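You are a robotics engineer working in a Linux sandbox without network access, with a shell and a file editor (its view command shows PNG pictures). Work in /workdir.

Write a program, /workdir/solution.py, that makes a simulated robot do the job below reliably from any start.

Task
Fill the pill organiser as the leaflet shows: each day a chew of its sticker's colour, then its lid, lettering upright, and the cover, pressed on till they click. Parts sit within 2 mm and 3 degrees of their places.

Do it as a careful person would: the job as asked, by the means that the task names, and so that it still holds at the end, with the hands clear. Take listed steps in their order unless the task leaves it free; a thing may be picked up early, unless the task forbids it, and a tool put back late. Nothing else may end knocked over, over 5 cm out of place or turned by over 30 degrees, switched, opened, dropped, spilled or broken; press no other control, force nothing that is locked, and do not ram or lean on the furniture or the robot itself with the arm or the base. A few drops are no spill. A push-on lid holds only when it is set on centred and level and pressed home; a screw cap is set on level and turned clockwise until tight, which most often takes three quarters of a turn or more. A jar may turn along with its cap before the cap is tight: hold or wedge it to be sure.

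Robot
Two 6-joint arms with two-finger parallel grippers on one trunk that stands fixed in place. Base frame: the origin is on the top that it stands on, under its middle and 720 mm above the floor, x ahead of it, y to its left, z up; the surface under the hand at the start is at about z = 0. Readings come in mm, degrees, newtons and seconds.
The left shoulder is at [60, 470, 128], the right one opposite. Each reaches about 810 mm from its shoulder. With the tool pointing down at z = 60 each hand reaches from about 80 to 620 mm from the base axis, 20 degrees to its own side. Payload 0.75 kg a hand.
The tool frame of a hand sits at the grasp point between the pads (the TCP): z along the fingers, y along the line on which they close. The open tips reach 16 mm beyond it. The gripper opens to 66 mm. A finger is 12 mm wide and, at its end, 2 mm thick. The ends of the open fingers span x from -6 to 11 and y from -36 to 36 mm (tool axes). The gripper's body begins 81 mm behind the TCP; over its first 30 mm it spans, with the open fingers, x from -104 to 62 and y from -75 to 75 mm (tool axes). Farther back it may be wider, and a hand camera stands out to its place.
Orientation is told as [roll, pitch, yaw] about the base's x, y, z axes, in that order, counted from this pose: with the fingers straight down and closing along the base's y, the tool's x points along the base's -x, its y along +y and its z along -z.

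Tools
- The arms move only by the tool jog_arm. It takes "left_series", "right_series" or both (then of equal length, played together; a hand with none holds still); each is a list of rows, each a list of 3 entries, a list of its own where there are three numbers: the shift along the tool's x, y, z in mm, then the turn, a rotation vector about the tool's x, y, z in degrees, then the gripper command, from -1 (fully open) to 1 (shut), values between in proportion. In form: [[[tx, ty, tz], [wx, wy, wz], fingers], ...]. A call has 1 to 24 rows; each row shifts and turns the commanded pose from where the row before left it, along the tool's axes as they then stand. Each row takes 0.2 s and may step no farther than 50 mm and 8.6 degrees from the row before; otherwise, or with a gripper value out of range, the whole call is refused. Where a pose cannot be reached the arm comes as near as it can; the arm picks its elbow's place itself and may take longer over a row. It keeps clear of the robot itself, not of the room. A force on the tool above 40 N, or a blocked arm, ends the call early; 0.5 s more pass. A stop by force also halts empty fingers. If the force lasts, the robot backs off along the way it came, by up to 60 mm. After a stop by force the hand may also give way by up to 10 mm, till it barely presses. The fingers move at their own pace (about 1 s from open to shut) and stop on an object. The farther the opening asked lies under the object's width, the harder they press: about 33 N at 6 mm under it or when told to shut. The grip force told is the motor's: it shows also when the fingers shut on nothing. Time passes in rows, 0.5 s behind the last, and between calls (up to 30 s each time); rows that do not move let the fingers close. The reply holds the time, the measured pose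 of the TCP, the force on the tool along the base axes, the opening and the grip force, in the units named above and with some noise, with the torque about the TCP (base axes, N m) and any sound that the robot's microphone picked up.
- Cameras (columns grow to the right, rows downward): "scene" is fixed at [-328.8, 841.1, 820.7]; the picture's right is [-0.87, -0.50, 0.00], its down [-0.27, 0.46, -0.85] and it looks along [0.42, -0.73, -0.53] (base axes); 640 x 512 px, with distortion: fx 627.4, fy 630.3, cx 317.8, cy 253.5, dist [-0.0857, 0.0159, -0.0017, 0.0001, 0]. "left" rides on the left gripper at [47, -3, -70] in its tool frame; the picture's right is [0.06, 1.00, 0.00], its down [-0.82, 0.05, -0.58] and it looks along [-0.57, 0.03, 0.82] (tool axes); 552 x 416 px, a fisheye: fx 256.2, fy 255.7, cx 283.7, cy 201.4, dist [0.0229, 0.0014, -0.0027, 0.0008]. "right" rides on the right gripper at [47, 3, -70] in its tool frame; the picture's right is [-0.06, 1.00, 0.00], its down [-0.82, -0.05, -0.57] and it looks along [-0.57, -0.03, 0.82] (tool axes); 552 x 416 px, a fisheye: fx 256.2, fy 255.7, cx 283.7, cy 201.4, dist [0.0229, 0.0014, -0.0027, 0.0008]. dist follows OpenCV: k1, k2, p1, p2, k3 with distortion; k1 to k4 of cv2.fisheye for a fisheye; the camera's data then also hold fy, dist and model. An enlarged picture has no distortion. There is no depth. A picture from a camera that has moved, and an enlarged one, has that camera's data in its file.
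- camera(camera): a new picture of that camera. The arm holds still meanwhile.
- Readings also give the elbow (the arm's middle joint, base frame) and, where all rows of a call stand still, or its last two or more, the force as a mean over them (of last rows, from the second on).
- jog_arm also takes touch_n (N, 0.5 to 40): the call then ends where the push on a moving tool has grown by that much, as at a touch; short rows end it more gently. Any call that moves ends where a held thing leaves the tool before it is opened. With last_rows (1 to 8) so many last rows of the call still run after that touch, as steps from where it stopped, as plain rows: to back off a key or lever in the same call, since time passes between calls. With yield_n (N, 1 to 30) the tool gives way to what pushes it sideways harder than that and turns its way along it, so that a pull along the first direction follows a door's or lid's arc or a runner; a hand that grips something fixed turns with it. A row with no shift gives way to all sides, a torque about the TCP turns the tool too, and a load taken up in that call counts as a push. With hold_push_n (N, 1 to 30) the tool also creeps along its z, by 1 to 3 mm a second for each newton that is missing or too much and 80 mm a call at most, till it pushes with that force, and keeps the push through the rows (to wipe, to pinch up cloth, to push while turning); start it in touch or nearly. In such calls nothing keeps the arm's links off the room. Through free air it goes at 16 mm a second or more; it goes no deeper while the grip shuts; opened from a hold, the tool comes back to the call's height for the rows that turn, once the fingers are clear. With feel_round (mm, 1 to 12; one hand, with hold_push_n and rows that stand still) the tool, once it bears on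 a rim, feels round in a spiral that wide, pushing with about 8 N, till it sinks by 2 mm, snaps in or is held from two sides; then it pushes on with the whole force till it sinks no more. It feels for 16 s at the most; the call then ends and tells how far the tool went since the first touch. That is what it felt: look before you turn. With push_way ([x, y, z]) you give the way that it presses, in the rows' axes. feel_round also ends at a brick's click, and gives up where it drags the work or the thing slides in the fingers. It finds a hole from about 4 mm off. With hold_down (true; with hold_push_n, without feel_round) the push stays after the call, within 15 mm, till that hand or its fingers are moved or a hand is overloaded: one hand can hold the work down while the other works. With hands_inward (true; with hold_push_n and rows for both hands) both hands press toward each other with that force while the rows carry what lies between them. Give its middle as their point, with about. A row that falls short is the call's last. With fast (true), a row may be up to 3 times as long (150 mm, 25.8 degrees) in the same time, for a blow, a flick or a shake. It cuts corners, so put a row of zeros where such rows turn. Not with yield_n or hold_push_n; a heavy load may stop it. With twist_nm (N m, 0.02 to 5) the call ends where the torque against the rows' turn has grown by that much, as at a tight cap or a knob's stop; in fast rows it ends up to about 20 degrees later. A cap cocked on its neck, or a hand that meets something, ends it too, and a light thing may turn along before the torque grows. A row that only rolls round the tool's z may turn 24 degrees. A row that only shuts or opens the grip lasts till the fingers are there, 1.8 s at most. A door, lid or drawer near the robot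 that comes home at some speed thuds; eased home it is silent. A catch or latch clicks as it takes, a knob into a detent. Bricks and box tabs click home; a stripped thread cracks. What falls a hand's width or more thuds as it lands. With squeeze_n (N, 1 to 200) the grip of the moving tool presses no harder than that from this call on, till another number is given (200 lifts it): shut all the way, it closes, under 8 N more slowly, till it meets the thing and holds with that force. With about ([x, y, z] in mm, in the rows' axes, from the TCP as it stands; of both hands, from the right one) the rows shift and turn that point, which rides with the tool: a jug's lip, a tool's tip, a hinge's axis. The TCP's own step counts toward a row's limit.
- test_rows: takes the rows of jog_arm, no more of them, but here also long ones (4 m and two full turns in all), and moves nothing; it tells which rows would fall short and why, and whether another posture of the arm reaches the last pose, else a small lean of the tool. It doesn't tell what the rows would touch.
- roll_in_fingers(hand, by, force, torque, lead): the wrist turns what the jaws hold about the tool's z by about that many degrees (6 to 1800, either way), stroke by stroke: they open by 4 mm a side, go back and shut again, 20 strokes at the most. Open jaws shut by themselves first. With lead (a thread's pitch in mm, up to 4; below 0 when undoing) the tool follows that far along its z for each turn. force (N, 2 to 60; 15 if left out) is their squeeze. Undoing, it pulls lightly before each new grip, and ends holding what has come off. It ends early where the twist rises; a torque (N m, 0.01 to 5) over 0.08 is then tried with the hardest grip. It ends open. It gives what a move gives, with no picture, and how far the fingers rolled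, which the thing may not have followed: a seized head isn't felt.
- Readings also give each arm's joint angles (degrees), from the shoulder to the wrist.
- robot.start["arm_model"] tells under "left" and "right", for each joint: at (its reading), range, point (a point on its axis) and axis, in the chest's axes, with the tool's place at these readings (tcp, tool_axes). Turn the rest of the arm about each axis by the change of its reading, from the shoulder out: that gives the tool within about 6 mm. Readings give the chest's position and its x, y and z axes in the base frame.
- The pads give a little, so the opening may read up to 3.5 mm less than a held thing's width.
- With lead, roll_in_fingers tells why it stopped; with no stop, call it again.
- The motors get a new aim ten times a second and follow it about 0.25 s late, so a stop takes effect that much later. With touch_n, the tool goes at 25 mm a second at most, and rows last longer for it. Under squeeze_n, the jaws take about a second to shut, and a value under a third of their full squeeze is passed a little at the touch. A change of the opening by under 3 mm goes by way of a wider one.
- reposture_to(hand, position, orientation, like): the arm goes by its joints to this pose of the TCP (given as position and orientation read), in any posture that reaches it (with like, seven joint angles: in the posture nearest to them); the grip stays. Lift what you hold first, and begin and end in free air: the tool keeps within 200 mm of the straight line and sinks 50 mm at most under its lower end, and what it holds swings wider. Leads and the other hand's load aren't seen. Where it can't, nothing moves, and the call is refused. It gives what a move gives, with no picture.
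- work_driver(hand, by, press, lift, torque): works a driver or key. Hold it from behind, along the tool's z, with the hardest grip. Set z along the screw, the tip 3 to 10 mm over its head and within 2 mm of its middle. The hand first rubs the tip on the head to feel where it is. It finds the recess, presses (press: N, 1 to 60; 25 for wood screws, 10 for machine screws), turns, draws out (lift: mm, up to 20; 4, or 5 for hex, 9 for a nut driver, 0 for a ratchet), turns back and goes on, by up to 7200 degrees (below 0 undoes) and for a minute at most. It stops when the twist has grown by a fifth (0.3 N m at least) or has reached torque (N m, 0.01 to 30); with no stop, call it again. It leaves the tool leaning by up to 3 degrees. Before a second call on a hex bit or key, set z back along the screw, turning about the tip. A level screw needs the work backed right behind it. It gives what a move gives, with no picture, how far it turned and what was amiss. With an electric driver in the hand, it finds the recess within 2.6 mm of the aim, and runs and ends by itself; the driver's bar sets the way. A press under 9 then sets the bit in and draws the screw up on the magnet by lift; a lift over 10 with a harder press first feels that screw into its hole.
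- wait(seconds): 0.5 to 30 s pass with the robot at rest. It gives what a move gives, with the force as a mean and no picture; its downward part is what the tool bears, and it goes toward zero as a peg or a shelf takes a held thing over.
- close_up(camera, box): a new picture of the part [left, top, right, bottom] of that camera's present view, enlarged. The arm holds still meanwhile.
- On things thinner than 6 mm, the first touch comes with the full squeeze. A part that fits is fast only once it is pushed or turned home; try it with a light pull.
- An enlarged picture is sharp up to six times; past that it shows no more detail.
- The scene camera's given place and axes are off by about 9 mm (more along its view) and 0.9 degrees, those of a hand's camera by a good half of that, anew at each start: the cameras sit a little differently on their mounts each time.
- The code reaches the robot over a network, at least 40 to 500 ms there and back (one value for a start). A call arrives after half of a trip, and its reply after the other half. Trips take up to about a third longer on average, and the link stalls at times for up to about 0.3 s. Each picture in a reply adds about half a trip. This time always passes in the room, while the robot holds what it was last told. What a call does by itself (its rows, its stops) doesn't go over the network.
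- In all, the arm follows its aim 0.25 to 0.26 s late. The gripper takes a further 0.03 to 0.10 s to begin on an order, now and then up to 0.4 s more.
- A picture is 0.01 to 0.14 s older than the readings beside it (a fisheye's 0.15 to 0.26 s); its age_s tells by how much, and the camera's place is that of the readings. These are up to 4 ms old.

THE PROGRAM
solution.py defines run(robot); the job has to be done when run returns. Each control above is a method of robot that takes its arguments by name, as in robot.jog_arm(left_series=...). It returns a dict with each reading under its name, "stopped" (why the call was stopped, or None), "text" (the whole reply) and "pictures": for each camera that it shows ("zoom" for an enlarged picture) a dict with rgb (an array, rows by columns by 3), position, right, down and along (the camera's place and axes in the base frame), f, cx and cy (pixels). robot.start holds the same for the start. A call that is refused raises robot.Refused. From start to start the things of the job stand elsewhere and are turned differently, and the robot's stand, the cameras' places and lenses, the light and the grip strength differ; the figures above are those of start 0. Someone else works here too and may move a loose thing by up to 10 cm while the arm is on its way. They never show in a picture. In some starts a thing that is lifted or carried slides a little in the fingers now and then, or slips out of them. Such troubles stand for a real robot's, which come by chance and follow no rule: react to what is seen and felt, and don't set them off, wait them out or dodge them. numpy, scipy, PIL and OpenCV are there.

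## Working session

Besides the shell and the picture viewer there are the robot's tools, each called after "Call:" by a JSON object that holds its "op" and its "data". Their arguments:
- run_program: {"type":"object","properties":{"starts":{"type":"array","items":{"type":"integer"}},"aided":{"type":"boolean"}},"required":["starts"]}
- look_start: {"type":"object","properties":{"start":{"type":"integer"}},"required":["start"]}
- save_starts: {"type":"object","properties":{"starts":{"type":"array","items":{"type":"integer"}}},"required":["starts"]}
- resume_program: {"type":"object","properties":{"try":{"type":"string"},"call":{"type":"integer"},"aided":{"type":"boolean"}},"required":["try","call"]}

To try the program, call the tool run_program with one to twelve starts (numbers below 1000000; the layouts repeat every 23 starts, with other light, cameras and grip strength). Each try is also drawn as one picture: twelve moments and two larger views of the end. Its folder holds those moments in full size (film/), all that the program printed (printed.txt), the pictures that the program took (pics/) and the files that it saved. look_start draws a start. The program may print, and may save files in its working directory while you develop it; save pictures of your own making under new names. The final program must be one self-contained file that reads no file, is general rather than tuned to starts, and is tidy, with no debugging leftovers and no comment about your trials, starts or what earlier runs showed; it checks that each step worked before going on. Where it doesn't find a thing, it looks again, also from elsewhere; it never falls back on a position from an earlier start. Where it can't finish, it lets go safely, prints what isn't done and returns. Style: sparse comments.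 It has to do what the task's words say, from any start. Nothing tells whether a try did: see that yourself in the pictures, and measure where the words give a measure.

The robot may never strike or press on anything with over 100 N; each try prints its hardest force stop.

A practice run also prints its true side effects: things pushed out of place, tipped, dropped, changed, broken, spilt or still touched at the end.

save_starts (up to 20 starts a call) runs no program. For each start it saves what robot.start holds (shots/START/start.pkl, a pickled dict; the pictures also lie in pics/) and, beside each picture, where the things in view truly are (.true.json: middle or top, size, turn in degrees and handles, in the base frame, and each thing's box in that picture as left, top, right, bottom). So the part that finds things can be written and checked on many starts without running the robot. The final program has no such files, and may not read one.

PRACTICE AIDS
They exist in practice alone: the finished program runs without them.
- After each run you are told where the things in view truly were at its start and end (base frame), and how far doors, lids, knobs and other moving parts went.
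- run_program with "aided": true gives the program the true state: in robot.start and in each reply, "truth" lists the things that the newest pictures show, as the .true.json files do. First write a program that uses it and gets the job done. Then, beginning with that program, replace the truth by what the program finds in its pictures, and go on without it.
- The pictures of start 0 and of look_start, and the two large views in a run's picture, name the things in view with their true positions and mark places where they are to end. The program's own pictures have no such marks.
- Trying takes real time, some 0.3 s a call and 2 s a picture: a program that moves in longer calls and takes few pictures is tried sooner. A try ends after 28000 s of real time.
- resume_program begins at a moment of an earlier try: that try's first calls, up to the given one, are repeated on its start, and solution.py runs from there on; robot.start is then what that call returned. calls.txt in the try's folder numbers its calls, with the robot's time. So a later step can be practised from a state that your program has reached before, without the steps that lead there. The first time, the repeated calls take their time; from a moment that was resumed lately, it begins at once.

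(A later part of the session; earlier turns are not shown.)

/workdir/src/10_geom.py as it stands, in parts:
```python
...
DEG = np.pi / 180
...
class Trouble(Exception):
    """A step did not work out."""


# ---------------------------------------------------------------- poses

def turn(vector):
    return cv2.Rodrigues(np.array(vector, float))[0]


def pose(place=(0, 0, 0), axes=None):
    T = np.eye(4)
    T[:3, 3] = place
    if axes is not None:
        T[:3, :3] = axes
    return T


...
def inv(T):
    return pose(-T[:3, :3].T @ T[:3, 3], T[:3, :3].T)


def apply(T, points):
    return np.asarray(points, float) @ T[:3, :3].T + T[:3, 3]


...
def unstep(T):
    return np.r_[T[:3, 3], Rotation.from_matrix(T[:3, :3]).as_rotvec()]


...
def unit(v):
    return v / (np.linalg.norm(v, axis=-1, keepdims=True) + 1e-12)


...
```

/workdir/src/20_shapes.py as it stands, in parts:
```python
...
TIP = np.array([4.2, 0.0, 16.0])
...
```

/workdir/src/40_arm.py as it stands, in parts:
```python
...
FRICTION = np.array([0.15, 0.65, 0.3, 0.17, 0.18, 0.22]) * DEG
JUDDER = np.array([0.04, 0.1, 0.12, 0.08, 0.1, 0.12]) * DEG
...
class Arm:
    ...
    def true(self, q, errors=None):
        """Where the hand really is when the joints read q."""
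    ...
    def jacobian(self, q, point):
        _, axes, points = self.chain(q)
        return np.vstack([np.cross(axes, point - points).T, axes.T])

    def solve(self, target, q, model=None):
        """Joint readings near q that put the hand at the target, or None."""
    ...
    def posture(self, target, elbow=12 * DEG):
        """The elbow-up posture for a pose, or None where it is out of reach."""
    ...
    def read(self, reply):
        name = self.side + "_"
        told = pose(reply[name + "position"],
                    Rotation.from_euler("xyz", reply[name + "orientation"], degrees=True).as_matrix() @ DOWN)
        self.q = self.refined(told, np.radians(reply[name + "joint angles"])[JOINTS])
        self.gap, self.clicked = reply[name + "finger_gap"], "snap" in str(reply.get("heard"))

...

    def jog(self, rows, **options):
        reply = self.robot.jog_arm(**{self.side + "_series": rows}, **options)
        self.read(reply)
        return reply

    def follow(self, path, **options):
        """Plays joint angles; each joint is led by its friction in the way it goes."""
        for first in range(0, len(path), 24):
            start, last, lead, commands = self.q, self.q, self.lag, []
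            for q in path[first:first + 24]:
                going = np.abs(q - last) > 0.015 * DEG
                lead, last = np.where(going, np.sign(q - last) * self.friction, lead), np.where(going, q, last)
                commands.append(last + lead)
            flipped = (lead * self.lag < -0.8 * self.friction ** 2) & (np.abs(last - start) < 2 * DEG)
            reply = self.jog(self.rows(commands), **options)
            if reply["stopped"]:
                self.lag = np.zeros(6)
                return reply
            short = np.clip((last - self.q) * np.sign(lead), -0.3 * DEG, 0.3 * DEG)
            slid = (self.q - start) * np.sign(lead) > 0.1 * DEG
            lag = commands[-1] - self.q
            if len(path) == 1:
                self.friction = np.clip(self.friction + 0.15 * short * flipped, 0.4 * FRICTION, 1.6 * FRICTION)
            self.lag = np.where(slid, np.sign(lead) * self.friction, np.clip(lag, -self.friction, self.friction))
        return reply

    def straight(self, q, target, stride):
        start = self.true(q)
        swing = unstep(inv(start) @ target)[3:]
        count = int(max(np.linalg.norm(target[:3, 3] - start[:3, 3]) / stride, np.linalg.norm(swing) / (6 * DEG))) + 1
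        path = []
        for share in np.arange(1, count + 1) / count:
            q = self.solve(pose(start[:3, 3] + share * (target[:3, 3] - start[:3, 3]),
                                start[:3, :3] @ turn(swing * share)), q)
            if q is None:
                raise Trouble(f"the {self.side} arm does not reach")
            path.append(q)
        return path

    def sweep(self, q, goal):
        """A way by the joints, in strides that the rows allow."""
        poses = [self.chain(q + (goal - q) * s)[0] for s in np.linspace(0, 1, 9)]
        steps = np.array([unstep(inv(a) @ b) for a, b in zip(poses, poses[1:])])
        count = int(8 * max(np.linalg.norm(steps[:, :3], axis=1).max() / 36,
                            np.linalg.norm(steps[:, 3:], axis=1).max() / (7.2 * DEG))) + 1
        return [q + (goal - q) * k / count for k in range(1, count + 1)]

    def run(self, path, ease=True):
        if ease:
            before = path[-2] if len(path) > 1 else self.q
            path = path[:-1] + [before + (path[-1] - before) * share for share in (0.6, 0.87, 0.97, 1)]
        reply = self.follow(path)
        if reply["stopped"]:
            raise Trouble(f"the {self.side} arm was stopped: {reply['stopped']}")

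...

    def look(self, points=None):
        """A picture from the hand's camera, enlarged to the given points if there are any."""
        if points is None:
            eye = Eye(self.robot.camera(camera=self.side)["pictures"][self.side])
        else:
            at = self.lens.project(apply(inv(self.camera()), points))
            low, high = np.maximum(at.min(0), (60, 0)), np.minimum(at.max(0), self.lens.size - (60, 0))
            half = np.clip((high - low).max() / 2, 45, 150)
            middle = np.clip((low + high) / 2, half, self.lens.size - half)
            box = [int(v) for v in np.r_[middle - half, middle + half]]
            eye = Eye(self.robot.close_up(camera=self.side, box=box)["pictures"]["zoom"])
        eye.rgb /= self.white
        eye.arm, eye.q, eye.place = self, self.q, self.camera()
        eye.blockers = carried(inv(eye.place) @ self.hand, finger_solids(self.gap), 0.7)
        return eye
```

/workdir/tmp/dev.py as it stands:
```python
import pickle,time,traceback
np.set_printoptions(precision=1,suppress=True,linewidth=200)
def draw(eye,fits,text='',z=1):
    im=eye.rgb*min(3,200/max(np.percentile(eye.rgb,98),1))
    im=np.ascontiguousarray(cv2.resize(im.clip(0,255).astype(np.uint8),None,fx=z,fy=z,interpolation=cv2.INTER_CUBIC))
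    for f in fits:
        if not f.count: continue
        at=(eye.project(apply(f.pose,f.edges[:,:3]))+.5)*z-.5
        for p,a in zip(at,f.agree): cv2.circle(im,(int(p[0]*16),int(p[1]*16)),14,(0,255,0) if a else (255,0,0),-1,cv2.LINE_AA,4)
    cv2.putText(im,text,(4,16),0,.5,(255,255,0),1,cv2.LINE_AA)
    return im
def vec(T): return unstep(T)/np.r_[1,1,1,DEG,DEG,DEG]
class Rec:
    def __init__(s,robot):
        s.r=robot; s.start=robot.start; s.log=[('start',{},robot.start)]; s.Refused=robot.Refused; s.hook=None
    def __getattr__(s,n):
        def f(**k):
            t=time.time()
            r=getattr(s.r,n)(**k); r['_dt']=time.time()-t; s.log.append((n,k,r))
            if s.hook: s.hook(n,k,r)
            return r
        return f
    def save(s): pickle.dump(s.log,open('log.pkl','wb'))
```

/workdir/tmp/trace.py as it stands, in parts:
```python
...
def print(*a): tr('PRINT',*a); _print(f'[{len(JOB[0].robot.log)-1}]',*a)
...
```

```bash
cd /workdir && cat tmp/e6.py tmp/e7.py; cat tmp/t21.py tmp/lib.py tmp/ov.py; nproc; sed -n 1,60p runs/016_start0/trace.txt | cut -c1-200
```

```text
def run(robot):
    R=Rec(robot); job=Job(R); rng=np.random.default_rng(1); res={}
    _rows=Arm.rows
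    def follow(self,path,**o):
        if len(path)>1 or MODE[0]=='A': return _follow(self,path,**o)
        q=path[0]; start=self.q; going=np.abs(q-start)>0.015*DEG
        lead=np.where(going,np.sign(q-start)*self.friction,self.lag); last=np.where(going,q,start)
        keep={'B':1,'C':.5,'D':0}[MODE[0]]
        commands=[last+lead]*3+([last+keep*lead]*2 if keep<1 else [])
        flipped=(lead*self.lag<0)&going
        reply=self.jog(self.rows(commands))
        short=np.clip((last-self.q)*np.sign(lead),-.3*DEG,.3*DEG)
        self.friction=np.clip(self.friction+.15*short*(flipped|going&(keep<1)),.4*FRICTION,1.6*FRICTION)
        slid=(self.q-start)*np.sign(lead)>.1*DEG; lag=commands[-1]-self.q
        self.lag=np.where(slid,np.sign(lead)*self.friction*keep,np.clip(lag,-self.friction,self.friction))
        return reply
    _follow=Arm.follow; Arm.follow=follow; MODE=['A']
    for arm,spots in zip(job.arms,([(330,-190,90),(330,-50,90)],[(330,20,-90),(320,0,90)])):
        job.use(arm)
        for x,y,yaw in [s for s in spots if arm.posture(outlook(s[0],s[1],115,s[2],0)) is not None]:
            T=outlook(x,y,90,yaw,0); arm.opening=17; arm.travel(T,100)
            for mode in 'ABCD'*2:
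                MODE[0]=mode; arm.opening=17
                T2=pose((*rng.normal(0,2,2),0))@T; arm.move(pose((*rng.normal(0,2,2),20))@T2); arm.move(T2,7); n=len(R.log)
                s=arm.settle(T2,TIP,.6,(.3,8,20),12); n=len(R.log)-n
                if n==0: continue
                h=apply(arm.hand,TIP); arm.fingers(20.5); d=apply(arm.hand,TIP)-h; e=apply(arm.hand,TIP)-apply(T2,TIP)
                res.setdefault(mode,[]).append((n,s,np.hypot(*d[:2]),abs(d[2]),np.hypot(*e[:2])))
    np.set_printoptions(precision=2)
    for m,v in res.items(): print(m,len(v),np.mean(v,0),np.max(v,0))
    R.save()
def run(robot):
    R=Rec(robot); job=Job(R); rng=np.random.default_rng(1); out=[]
    for arm,n in zip(job.arms,(420,200)):
        job.use(arm); arm.opening=60; arm.travel(outlook(290,.55*arm.shoulder[1],100,0,0),130); k=0; sg=np.sign(arm.shoulder[1])
        while k<n:
            near=rng.random()<(.55 if sg<0 else .3); c=arm.shoulder[:2] if near else np.zeros(2); r=rng.uniform(70,210); a=rng.uniform(-70,100)*DEG*(-sg if near else sg)
            d=np.array([np.cos(a),np.sin(a)]); T=flat(*(c+r*d),rng.choice([0,0,60]),rng.uniform(-np.pi,np.pi))@LID.grasp(0,rng.choice([0,0,15,-15,30,-30]))
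            q=arm.posture(T); F=pose((*(d*(290-r)),40))@T; qf=arm.posture(F)
            if q is None or qf is None: continue
            try: path=arm.sweep(arm.q,qf)[::-3][::-1]+arm.straight(qf,T,50)
            except Trouble: continue
            if len(path)>24: continue
            k+=1; t=R.test_rows(**{arm.side+'_series':arm.rows(path)})['text']; out.append((arm.side,near,T,q,len(path),t))
    pickle.dump(out,open('self.pkl','wb'))
import sys,re
for r in sys.argv[1:]:
    L=open(f'/workdir/runs/{r}/trace.txt').read().split('\n')
    for i,l in enumerate(L):
        if 'DONE' in l and 'chew' in l:
            j=i
            while 'PLAN' not in L[j]: j-=1
            B=L[j:i+1]; p=[k for k,b in enumerate(B) if 'pick True' in b][0]
            g=lambda s:re.sub(r'\s+',' ',s[s.rindex('[')+1:s.rindex(']')]).strip()
            m=[b for b in B[p:] if 'measure' in b]; f=[b for b in B if 'fingers' in b]; st=[b for b in B[p:] if 'settle' in b]
            print(l.split()[0],B[0].split()[4][0],''.join(B[0].split()[5:7]),'| grip',g(B[p]),'| meas',m[0].split()[4],g(m[0]),'| set',st[-1].split()[-1],'| mv',' '.join(g(f[-1]).split()[:3]),'|',re.sub(r'\s+',' ',l[l.index('chew')+5:-7]))
import glob,pickle,json,time,os
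exec(compile("\n".join(open(f).read() for f in sorted(glob.glob('/workdir/src/*.py'))),'lib','exec'))
exec(compile(open('/workdir/tmp/dev.py').read(),'dev','exec'))
class Fake:
    def __init__(s,start): s.start=start
def shot(n): return pickle.load(open(f'/workdir/shots/{n}/start.pkl','rb'))
def mont(ims,path,cols=4,size=480):
    out=[]
    for a in ims:
        k=size/max(a.shape[:2]); a=cv2.resize(np.clip(a,0,255).astype(np.uint8),None,fx=k,fy=k,interpolation=cv2.INTER_AREA)
        if a.ndim==2: a=np.dstack([a]*3)
        out.append(a)
    h=max(a.shape[0] for a in out); w=max(a.shape[1] for a in out)
    out=[np.pad(a,((0,h-a.shape[0]),(0,w-a.shape[1]),(0,0))) for a in out]
    cols=min(cols,len(out))
    while len(out)%cols: out.append(out[0]*0)
    cv2.imwrite(path,np.vstack([np.hstack(out[i:i+cols]) for i in range(0,len(out),cols)])[...,::-1])
import sys,glob,cv2,numpy as np
import os; os.path.exists('/workdir/tmp/a.png') and os.remove('/workdir/tmp/a.png')
exec(open('/workdir/tmp/lib.py').read())
d=f'/workdir/runs/{sys.argv[1]}'; fs=sorted(glob.glob(d+'/o*.jpg')); num=lambda f:int(f[-8:-4])
if ',' in sys.argv[2]: fs=[f for f in fs if num(f) in [int(x) for x in sys.argv[2].split(',') if x]]
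else: fs=[f for f in fs if num(f)>=int(sys.argv[2])][:int(sys.argv[3]) if len(sys.argv)>3 else 8]
mont([cv2.imread(f)[...,::-1] for f in fs],'/workdir/tmp/a.png',4 if len(fs)>6 else 3,420 if len(fs)>6 else 500)
2
[2] TOUR 1
[30]   org True 0.95 947 [ 0.  0. -0.  0. -0.  0.]
[30]   org True 0.91 750 [-3.5 -3.9 -0.4 -0.9 -0.1 -0.1]
[30]   org True 0.88 894 [ 1.4  0.  -0.4 -0.  -0.7 -0.1]
[30]   org True 0.90 557 [ 0.4  1.1 -0.7  0.1  0.8 -0.2]
[30]   org True 0.67 337 [1.6 0.5 0.7 0.3 0.1 0. ]
[30]   org True 0.87 336 [-1.8  1.6 -0.3 -0.1  0.1  0.1]
[30]   org True 0.69 182 [ 0.9  0.9  2.7 -0.1 -0.1  0.2]
[30]   org True 0.91 438 [-0. -0. -0.  0.  0.  0.]
[30]   org True 0.96 858 [ 1.5 -2.   3.3 -0.4  0.4  0.1]
[30]   org True 0.98 1129 [ 1.   1.4 -1.4  0.1  0.7  0.1]
[30]   org True 0.94 631 [ 1.3 -0.  -1.7 -0.1  0.3 -0.1]
[30]   org True 0.79 602 [ 0.3 -1.9 -2.5  0.1  0.8  0.1]
[30]   org True 0.95 406 [ 0.4  0.3 -0.2  0.1 -0.5  0.1]
[30] SURVEY [323.5 -86.3   0.    0.    0.    0.4] ['pink', 'brown', 'pink', 'green', 'brown', 'pink', 'green'] [('Sunday lid', 238, -183, 0.81), ('pink chew', 230, 69, 1.25), ('Monday lid', 262, -290,
[30] PLAN pink chew left (0, 0) [349.  184.2  26.6] -> [334.8  21.8   9.   90.4]
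[35]   measure pink chew 1.00 124 [ 0.   0.2  0.7  0.5 -0.8 -0.8]
[37]   measure pink chew 1.00 124 [-0.  -0.   0.   0.3 -0.2 -0.1]
[37]   settle 1.49
[38]   settle 0.51
[39]   fingers 0.0 gap 17.7 moved [ 0.1 -0.1  0.4  0.  -0.1 -0.1] elbow 103
[39]   pick True pink chew 17.7 [-0.5  0.  -0.4  0.  -0.1  0. ]
[41]   measure pink chew 0.99 79 [0.2 0.  0.3 0.1 0.  0.3]
[41]   org True 0.85 356 [ 0.1 -1.1 -0.7  0.1  0.3 -0.1]
[41]   on seat [ 0.5  0.8 34.  -0.4  0.3  0.5]
[43]   org True 0.78 309 [-0.3  0.2  0.1 -0.1  0.1 -0. ]
[43]   on seat [ 1.1 -2.   5.3 -0.3 -0.1 -0.2]
[47]   settle 0.69
[48]   fingers 21.0 gap 20.6 moved [ 0.2 -0.1 -0.3 -0.   0.1  0.1] elbow 67
[51]   org True 0.89 378 [-0.1 -0.3 -0.3 -0.   0.2 -0.1]
[51]   measure pink chew 0.99 123 [-0.  -0.1  0.9 -0.1 -0.1  0.4]
[51] DONE pink chew 0 [ 0.  -0.1  0.9 -0.1 -0.1  0.4] truth [ 0.  0. 16.] yaw 0 tilt 0
[51] PLAN brown chew left (0, 0) [350.7 290.3 -26.6] -> [335.2 -14.6   9.   90.3]
[56]   measure brown chew 0.87 110 [ 0.6  0.3 -1.3  0.  -0.7 -1.6]
[58]   measure brown chew 0.99 123 [-0.7 -0.4  0.2 -0.2 -0.2  0.4]
[58]   settle 0.96
[61]   settle 0.38
[62]   fingers 0.0 gap 17.7 moved [-0.4 -0.5  0.7 -0.1 -0.2  0.3] elbow 118
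[62]   pick True brown chew 17.7 [ 0.1  0.   0.5  0.  -0.3  0. ]
[64]   measure brown chew 0.94 72 [-0.7  0.1  1.7 -0.1 -0.7  0.1]
[64]   org True 0.81 376 [-0.3 -0.5 -0.2 -0.1  0.1 -0.1]
[64]   on seat [ 0.3  0.7 33.  -0.3 -1.3  0.2]
[66]   org True 0.77 345 [ 0.5  0.2 -0.1  0.   0.1  0.1]
[66]   on seat [ 1.6 -0.6  4.4 -0.  -0.2 -0.1]
[77]   settle 0.45
[78]   fingers 21.0 gap 20.7 moved [-0.5  0.4 -0.2 -0.1 -0.2 -0.3] elbow 56
[81]   org True 0.92 438 [ 0.1 -0.3 -0.2 -0.1  0.1 -0.1]
[81]   measure brown chew 0.96 120 [ 0.   1.7 -0.3 -0.   0.  -0.9]
[81] DONE brown chew 1 [ 0.   1.6 -0.3 -0.   0.  -0.9] truth [-1.  0. 16.] yaw -1 tilt 0
[81] PLAN pink chew right (0, 0) [230.4  69.5 -33.7] -> [335.8 -50.9   9.   90.3]
[87]   measure pink chew 0.98 122 [-0.1  0.1  0.3 -0.2 -0.5 -1. ]
[89]   measure pink chew 1.00 124 [-0.2  0.1  0.1 -0.1 -0.3 -0.2]
[92]   settle 0.96
[103]   settle 1.32
[104]   fingers 0.0 gap 17.7 moved [ 1.5  1.7 -1.6 -0.6  0.   0.2] elbow 51
[104]   pick True pink chew 17.7 [-1.2  0.  -0.8  0.   0.8  0. ]
[107]   measure pink chew 1.00 82 [ 0.5  0.  -0.5 -0.3 -0.5  0.1]
[107]   org True 0.79 355 [-0.6 -1.1 -1.2  0.1 -0.1 -0. ]
[107]   on seat [ 2.3 -0.2 32.4 -0.4 -0.6  0.3]
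[109]   org True 0.75 400 [ 0.9 -0.2  1.   0.1 -0.1 -0. ]
```

```bash
cd /workdir && cp -r src tmp/src_bak_016 && python3 - <<'E'
import re
p='src/40_arm.py'; s=open(p).read()
old=s[s.index("    def follow(self, path, **options):"):s.index("    def straight(self")]
new='''    def follow(self, path):
        """Plays joint angles; each joint is led by its friction in the way it goes."""
        for first in range(0, len(path), 24):
            start, last, lead, commands = self.q, self.q, self.lag, []
            for q in path[first:first + 24]:
                going = np.abs(q - last) > 0.015 * DEG
                lead, last = np.where(going, np.sign(q - last) * self.friction, lead), np.where(going, q, last)
                commands.append(last + lead)
            self.jog(self.rows(commands))
            self.note_lag(start, lead, commands[-1], 1.0)

    def nudge(self, q):
        """A small move. Half of the lead is taken back at its end, so that no joint creeps on later."""
        start, going = self.q, np.abs(q - self.q) > 0.015 * DEG
        q, lead = np.where(going, q, start), np.where(going, np.sign(q - start) * self.friction, self.lag)
        self.jog(self.rows([q + lead] * 3 + [q + lead / 2] * 2))
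        short = np.clip((q - self.q) * np.sign(lead), -0.3 * DEG, 0.3 * DEG)
        self.friction = np.clip(self.friction + 0.15 * short * going, 0.4 * FRICTION, 1.6 * FRICTION)
        self.note_lag(start, lead, q + lead / 2, 0.5)

    def note_lag(self, start, lead, command, share):
        slid = (self.q - start) * np.sign(lead) > 0.1 * DEG
        self.lag = np.where(slid, share * np.sign(lead) * self.friction, np.clip(command - self.q, -self.friction, self.friction))

'''
s=s.replace(old,new)
s=s.replace('''        self.read(reply)
        return reply

    def follow''','''        self.read(reply)
        if reply["stopped"]:
            self.lag = np.zeros(6)
            raise Stop(f"the {self.side} arm was stopped: {reply['stopped']}")

    def follow''')
old=s[s.index("    def run(self, path, ease=True):"):s.index("    def look(self")]
new='''    def run(self, path):
        """Follows a path and slows down at its end."""
        if path:
            before = path[-2] if len(path) > 1 else self.q
            self.follow(path[:-1] + [before + (path[-1] - before) * share for share in (0.6, 0.87, 0.97, 1)])

    def move(self, target, stride=20):
        self.run(self.straight(self.q, target, stride))

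    def route(self, target, height):
        """The way up to the tips' travelling height and across, and the way down to the target."""
        goal = self.posture(target, 4 * DEG)
        if goal is None:
            raise Trouble(f"the {self.side} arm does not reach")
        up, down = self.ascent(self.q, height), self.ascent(goal, height)
        out, back = ([path[-1]] + (self.aside(path[-1]) if np.abs(up[-1] - down[-1]).max() > 25 * DEG else [])
                     for path in (up, down))
        across = [self.ascent(q, height)[-1] for q in self.sweep(out[-1], back[-1])]
        return up[1:] + out[1:] + across + back[-2::-1], down[-2::-1]

    def ascent(self, q, height, stride=24):
        """Rises; at full stretch the hand also draws in toward the shoulder."""
        path = [q]
        while (lack := height - apply(T := self.true(path[-1]), TIP)[2]) > 1:
            inward = unit(np.r_[(self.shoulder - T[:3, 3])[:2], 0])
            for pull in (0, 0.25, 0.5, 0.85):
                q = self.solve(pose(inward * pull * stride + (0, 0, min(lack, stride))) @ T, path[-1])
                if q is not None and q[2] > min(14 * DEG, path[-1][2] - stride * DEG / 24) and abs(q[2] - path[-1][2]) < 15 * DEG:
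                    break
            else:
                break
            path.append(q)
        return path

    def aside(self, q):
        """Out from the shoulder or the trunk, to where the hand has room to turn."""
        hand = self.true(q)
        for centre, room in ((self.shoulder, 240), (np.zeros(3), 190)):
            away = (hand[:3, 3] - centre) * (1, 1, 0)
            if (lack := room - np.linalg.norm(away)) > 5:
                return self.straight(q, pose(lack * unit(away)) @ hand, 24)
        return []

    def travel(self, target, height, descend=True):
        across, down = self.route(target, height)
        self.run(across + down * descend)

    def lift(self, height):
        """Goes up, slowly at first."""
        slow = self.ascent(self.q, min(height, apply(self.hand, TIP)[2] + 14), 3)
        self.run(slow[1:] + self.ascent(slow[-1], height)[1:])

    def can_travel(self, target, height):
        """Whether the robot keeps clear of itself on the way there."""
        try:
            path = sum(self.route(target, height), [])
        except Trouble:
            return False
        rows = self.rows(path[::-(len(path) // 24 + 1)][::-1])
        return "short" not in self.robot.test_rows(**{self.side + "_series": rows})["text"]

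    def settle(self, target, point=TIP, within=0.7, slack=(0.8, 15, 25), tries=10):
        """Nudges the fewest joints that bring the point of the hand to its place in the target pose.

        slack weighs an error in height, a radian of tilt and a radian of yaw against a mm sideways.
        """
        weight = np.r_[1, 1, slack[0], slack[1], slack[1], slack[2]]
        for k in range(tries + 1):
            hand = self.hand
            at = apply(hand, point)
            miss = np.r_[apply(target, point) - at, unstep(target @ inv(hand))[3:]] * weight
            there = np.linalg.norm(miss) < within
            if (there and k) or k == tries:
                return np.linalg.norm(miss)
            J, choices = self.jacobian(self.q, at) * weight[:, None], []
            for used in list(itertools.product((0, 1), repeat=6))[1:]:
                part = J * used
                change = np.linalg.solve(part.T @ part + 3 ** 2 * np.eye(6), part.T @ miss)
                judder = JUDDER * np.where(change * self.lag > 0, 0.7, 1.2) * np.linalg.norm(part, axis=0)
                choices.append((np.sum((miss - J @ change) ** 2) + np.sum(judder ** 2), change))
            change = min(choices, key=lambda choice: choice[0])[1]
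            reach = np.abs(J @ change / weight * [1, 1, 1, 250, 250, 250]).max()
            self.nudge(self.q + change * (0 if there else min(0.9, 15 / reach)))

    def fingers(self, opening, squeeze=None):
        self.opening = float(np.clip(opening, 0, 66))
        self.jog(self.rows([self.q + self.lag] * 2), **({"squeeze_n": squeeze} if squeeze else {}))

    def press(self, force):
        """Pushes straight down, feeling round where it bears on a rim."""
        try:
            self.jog(self.rows([self.q + self.lag] * 3), hold_push_n=force, push_way=(-self.hand[2, :3]).tolist(), feel_round=3)
        except Stop:
            pass
        self.lag = np.zeros(6)

'''
s=s.replace(old,new)
s=s.replace('''    def jog(self, rows, **options):
        reply''','''    def jog(self, rows, **options):
        reply''')
open(p,'w').write(s)
p='src/10_geom.py'; s=open(p).read()
s=s.replace('''    """A step did not work out."""
''','''    """A step did not work out."""


class Stop(Trouble):
    """The robot ended a move early."""


class Impasse(Exception):
    """The job cannot be taken further."""
''')
open(p,'w').write(s)
E
grep -h "EVENT" runs/016_start*/trace.txt | cut -d' ' -f3- | cut -c1-170 | sed 's/[0-9.]\+/N/g' | sort | uniq -c; python3 - <<'E'
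import pickle
L=pickle.load(open('/workdir/runs/016_start0/log.pkl','rb'))
k=0
for i,(n,a,r) in enumerate(L):
    if a.get('feel_round'):
        print(i,r['stopped'],r.get('heard'),r['text'][-330:]); k+=1
        if k>1: break
E
```

```text
     14  EVENT snap stopped in row N (right hand): it sank and bears again, or is held from two sides; the commanded pose is now t
275 stopped in row 3 (right hand): it sank and bears again, or is held from two sides; the commanded pose is now the measured one snap he tool's z of: [20.0, -320.0]
the right tool went since the first touch: [-4.0, -2.1, -5.4]
chest position: [-0.0, -0.0, 127.8]
chest axes: [[1.0, 0.0, 0.0], [0.0, 1.0, 0.0], [0.0, 0.0, 1.0]]
heard: snap
stopped in row 3 (right hand): it sank and bears again, or is held from two sides; the commanded pose is now the measured one
297 stopped in row 3 (right hand): it sank and bears again, or is held from two sides; the commanded pose is now the measured one snap he tool's z of: [20.0, -320.0]
the right tool went since the first touch: [-0.7, -0.9, -0.5]
chest position: [-0.0, -0.0, 127.8]
chest axes: [[1.0, 0.0, 0.0], [0.0, 1.0, 0.0], [0.0, 0.0, 1.0]]
heard: snap
stopped in row 3 (right hand): it sank and bears again, or is held from two sides; the commanded pose is now the measured one
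```

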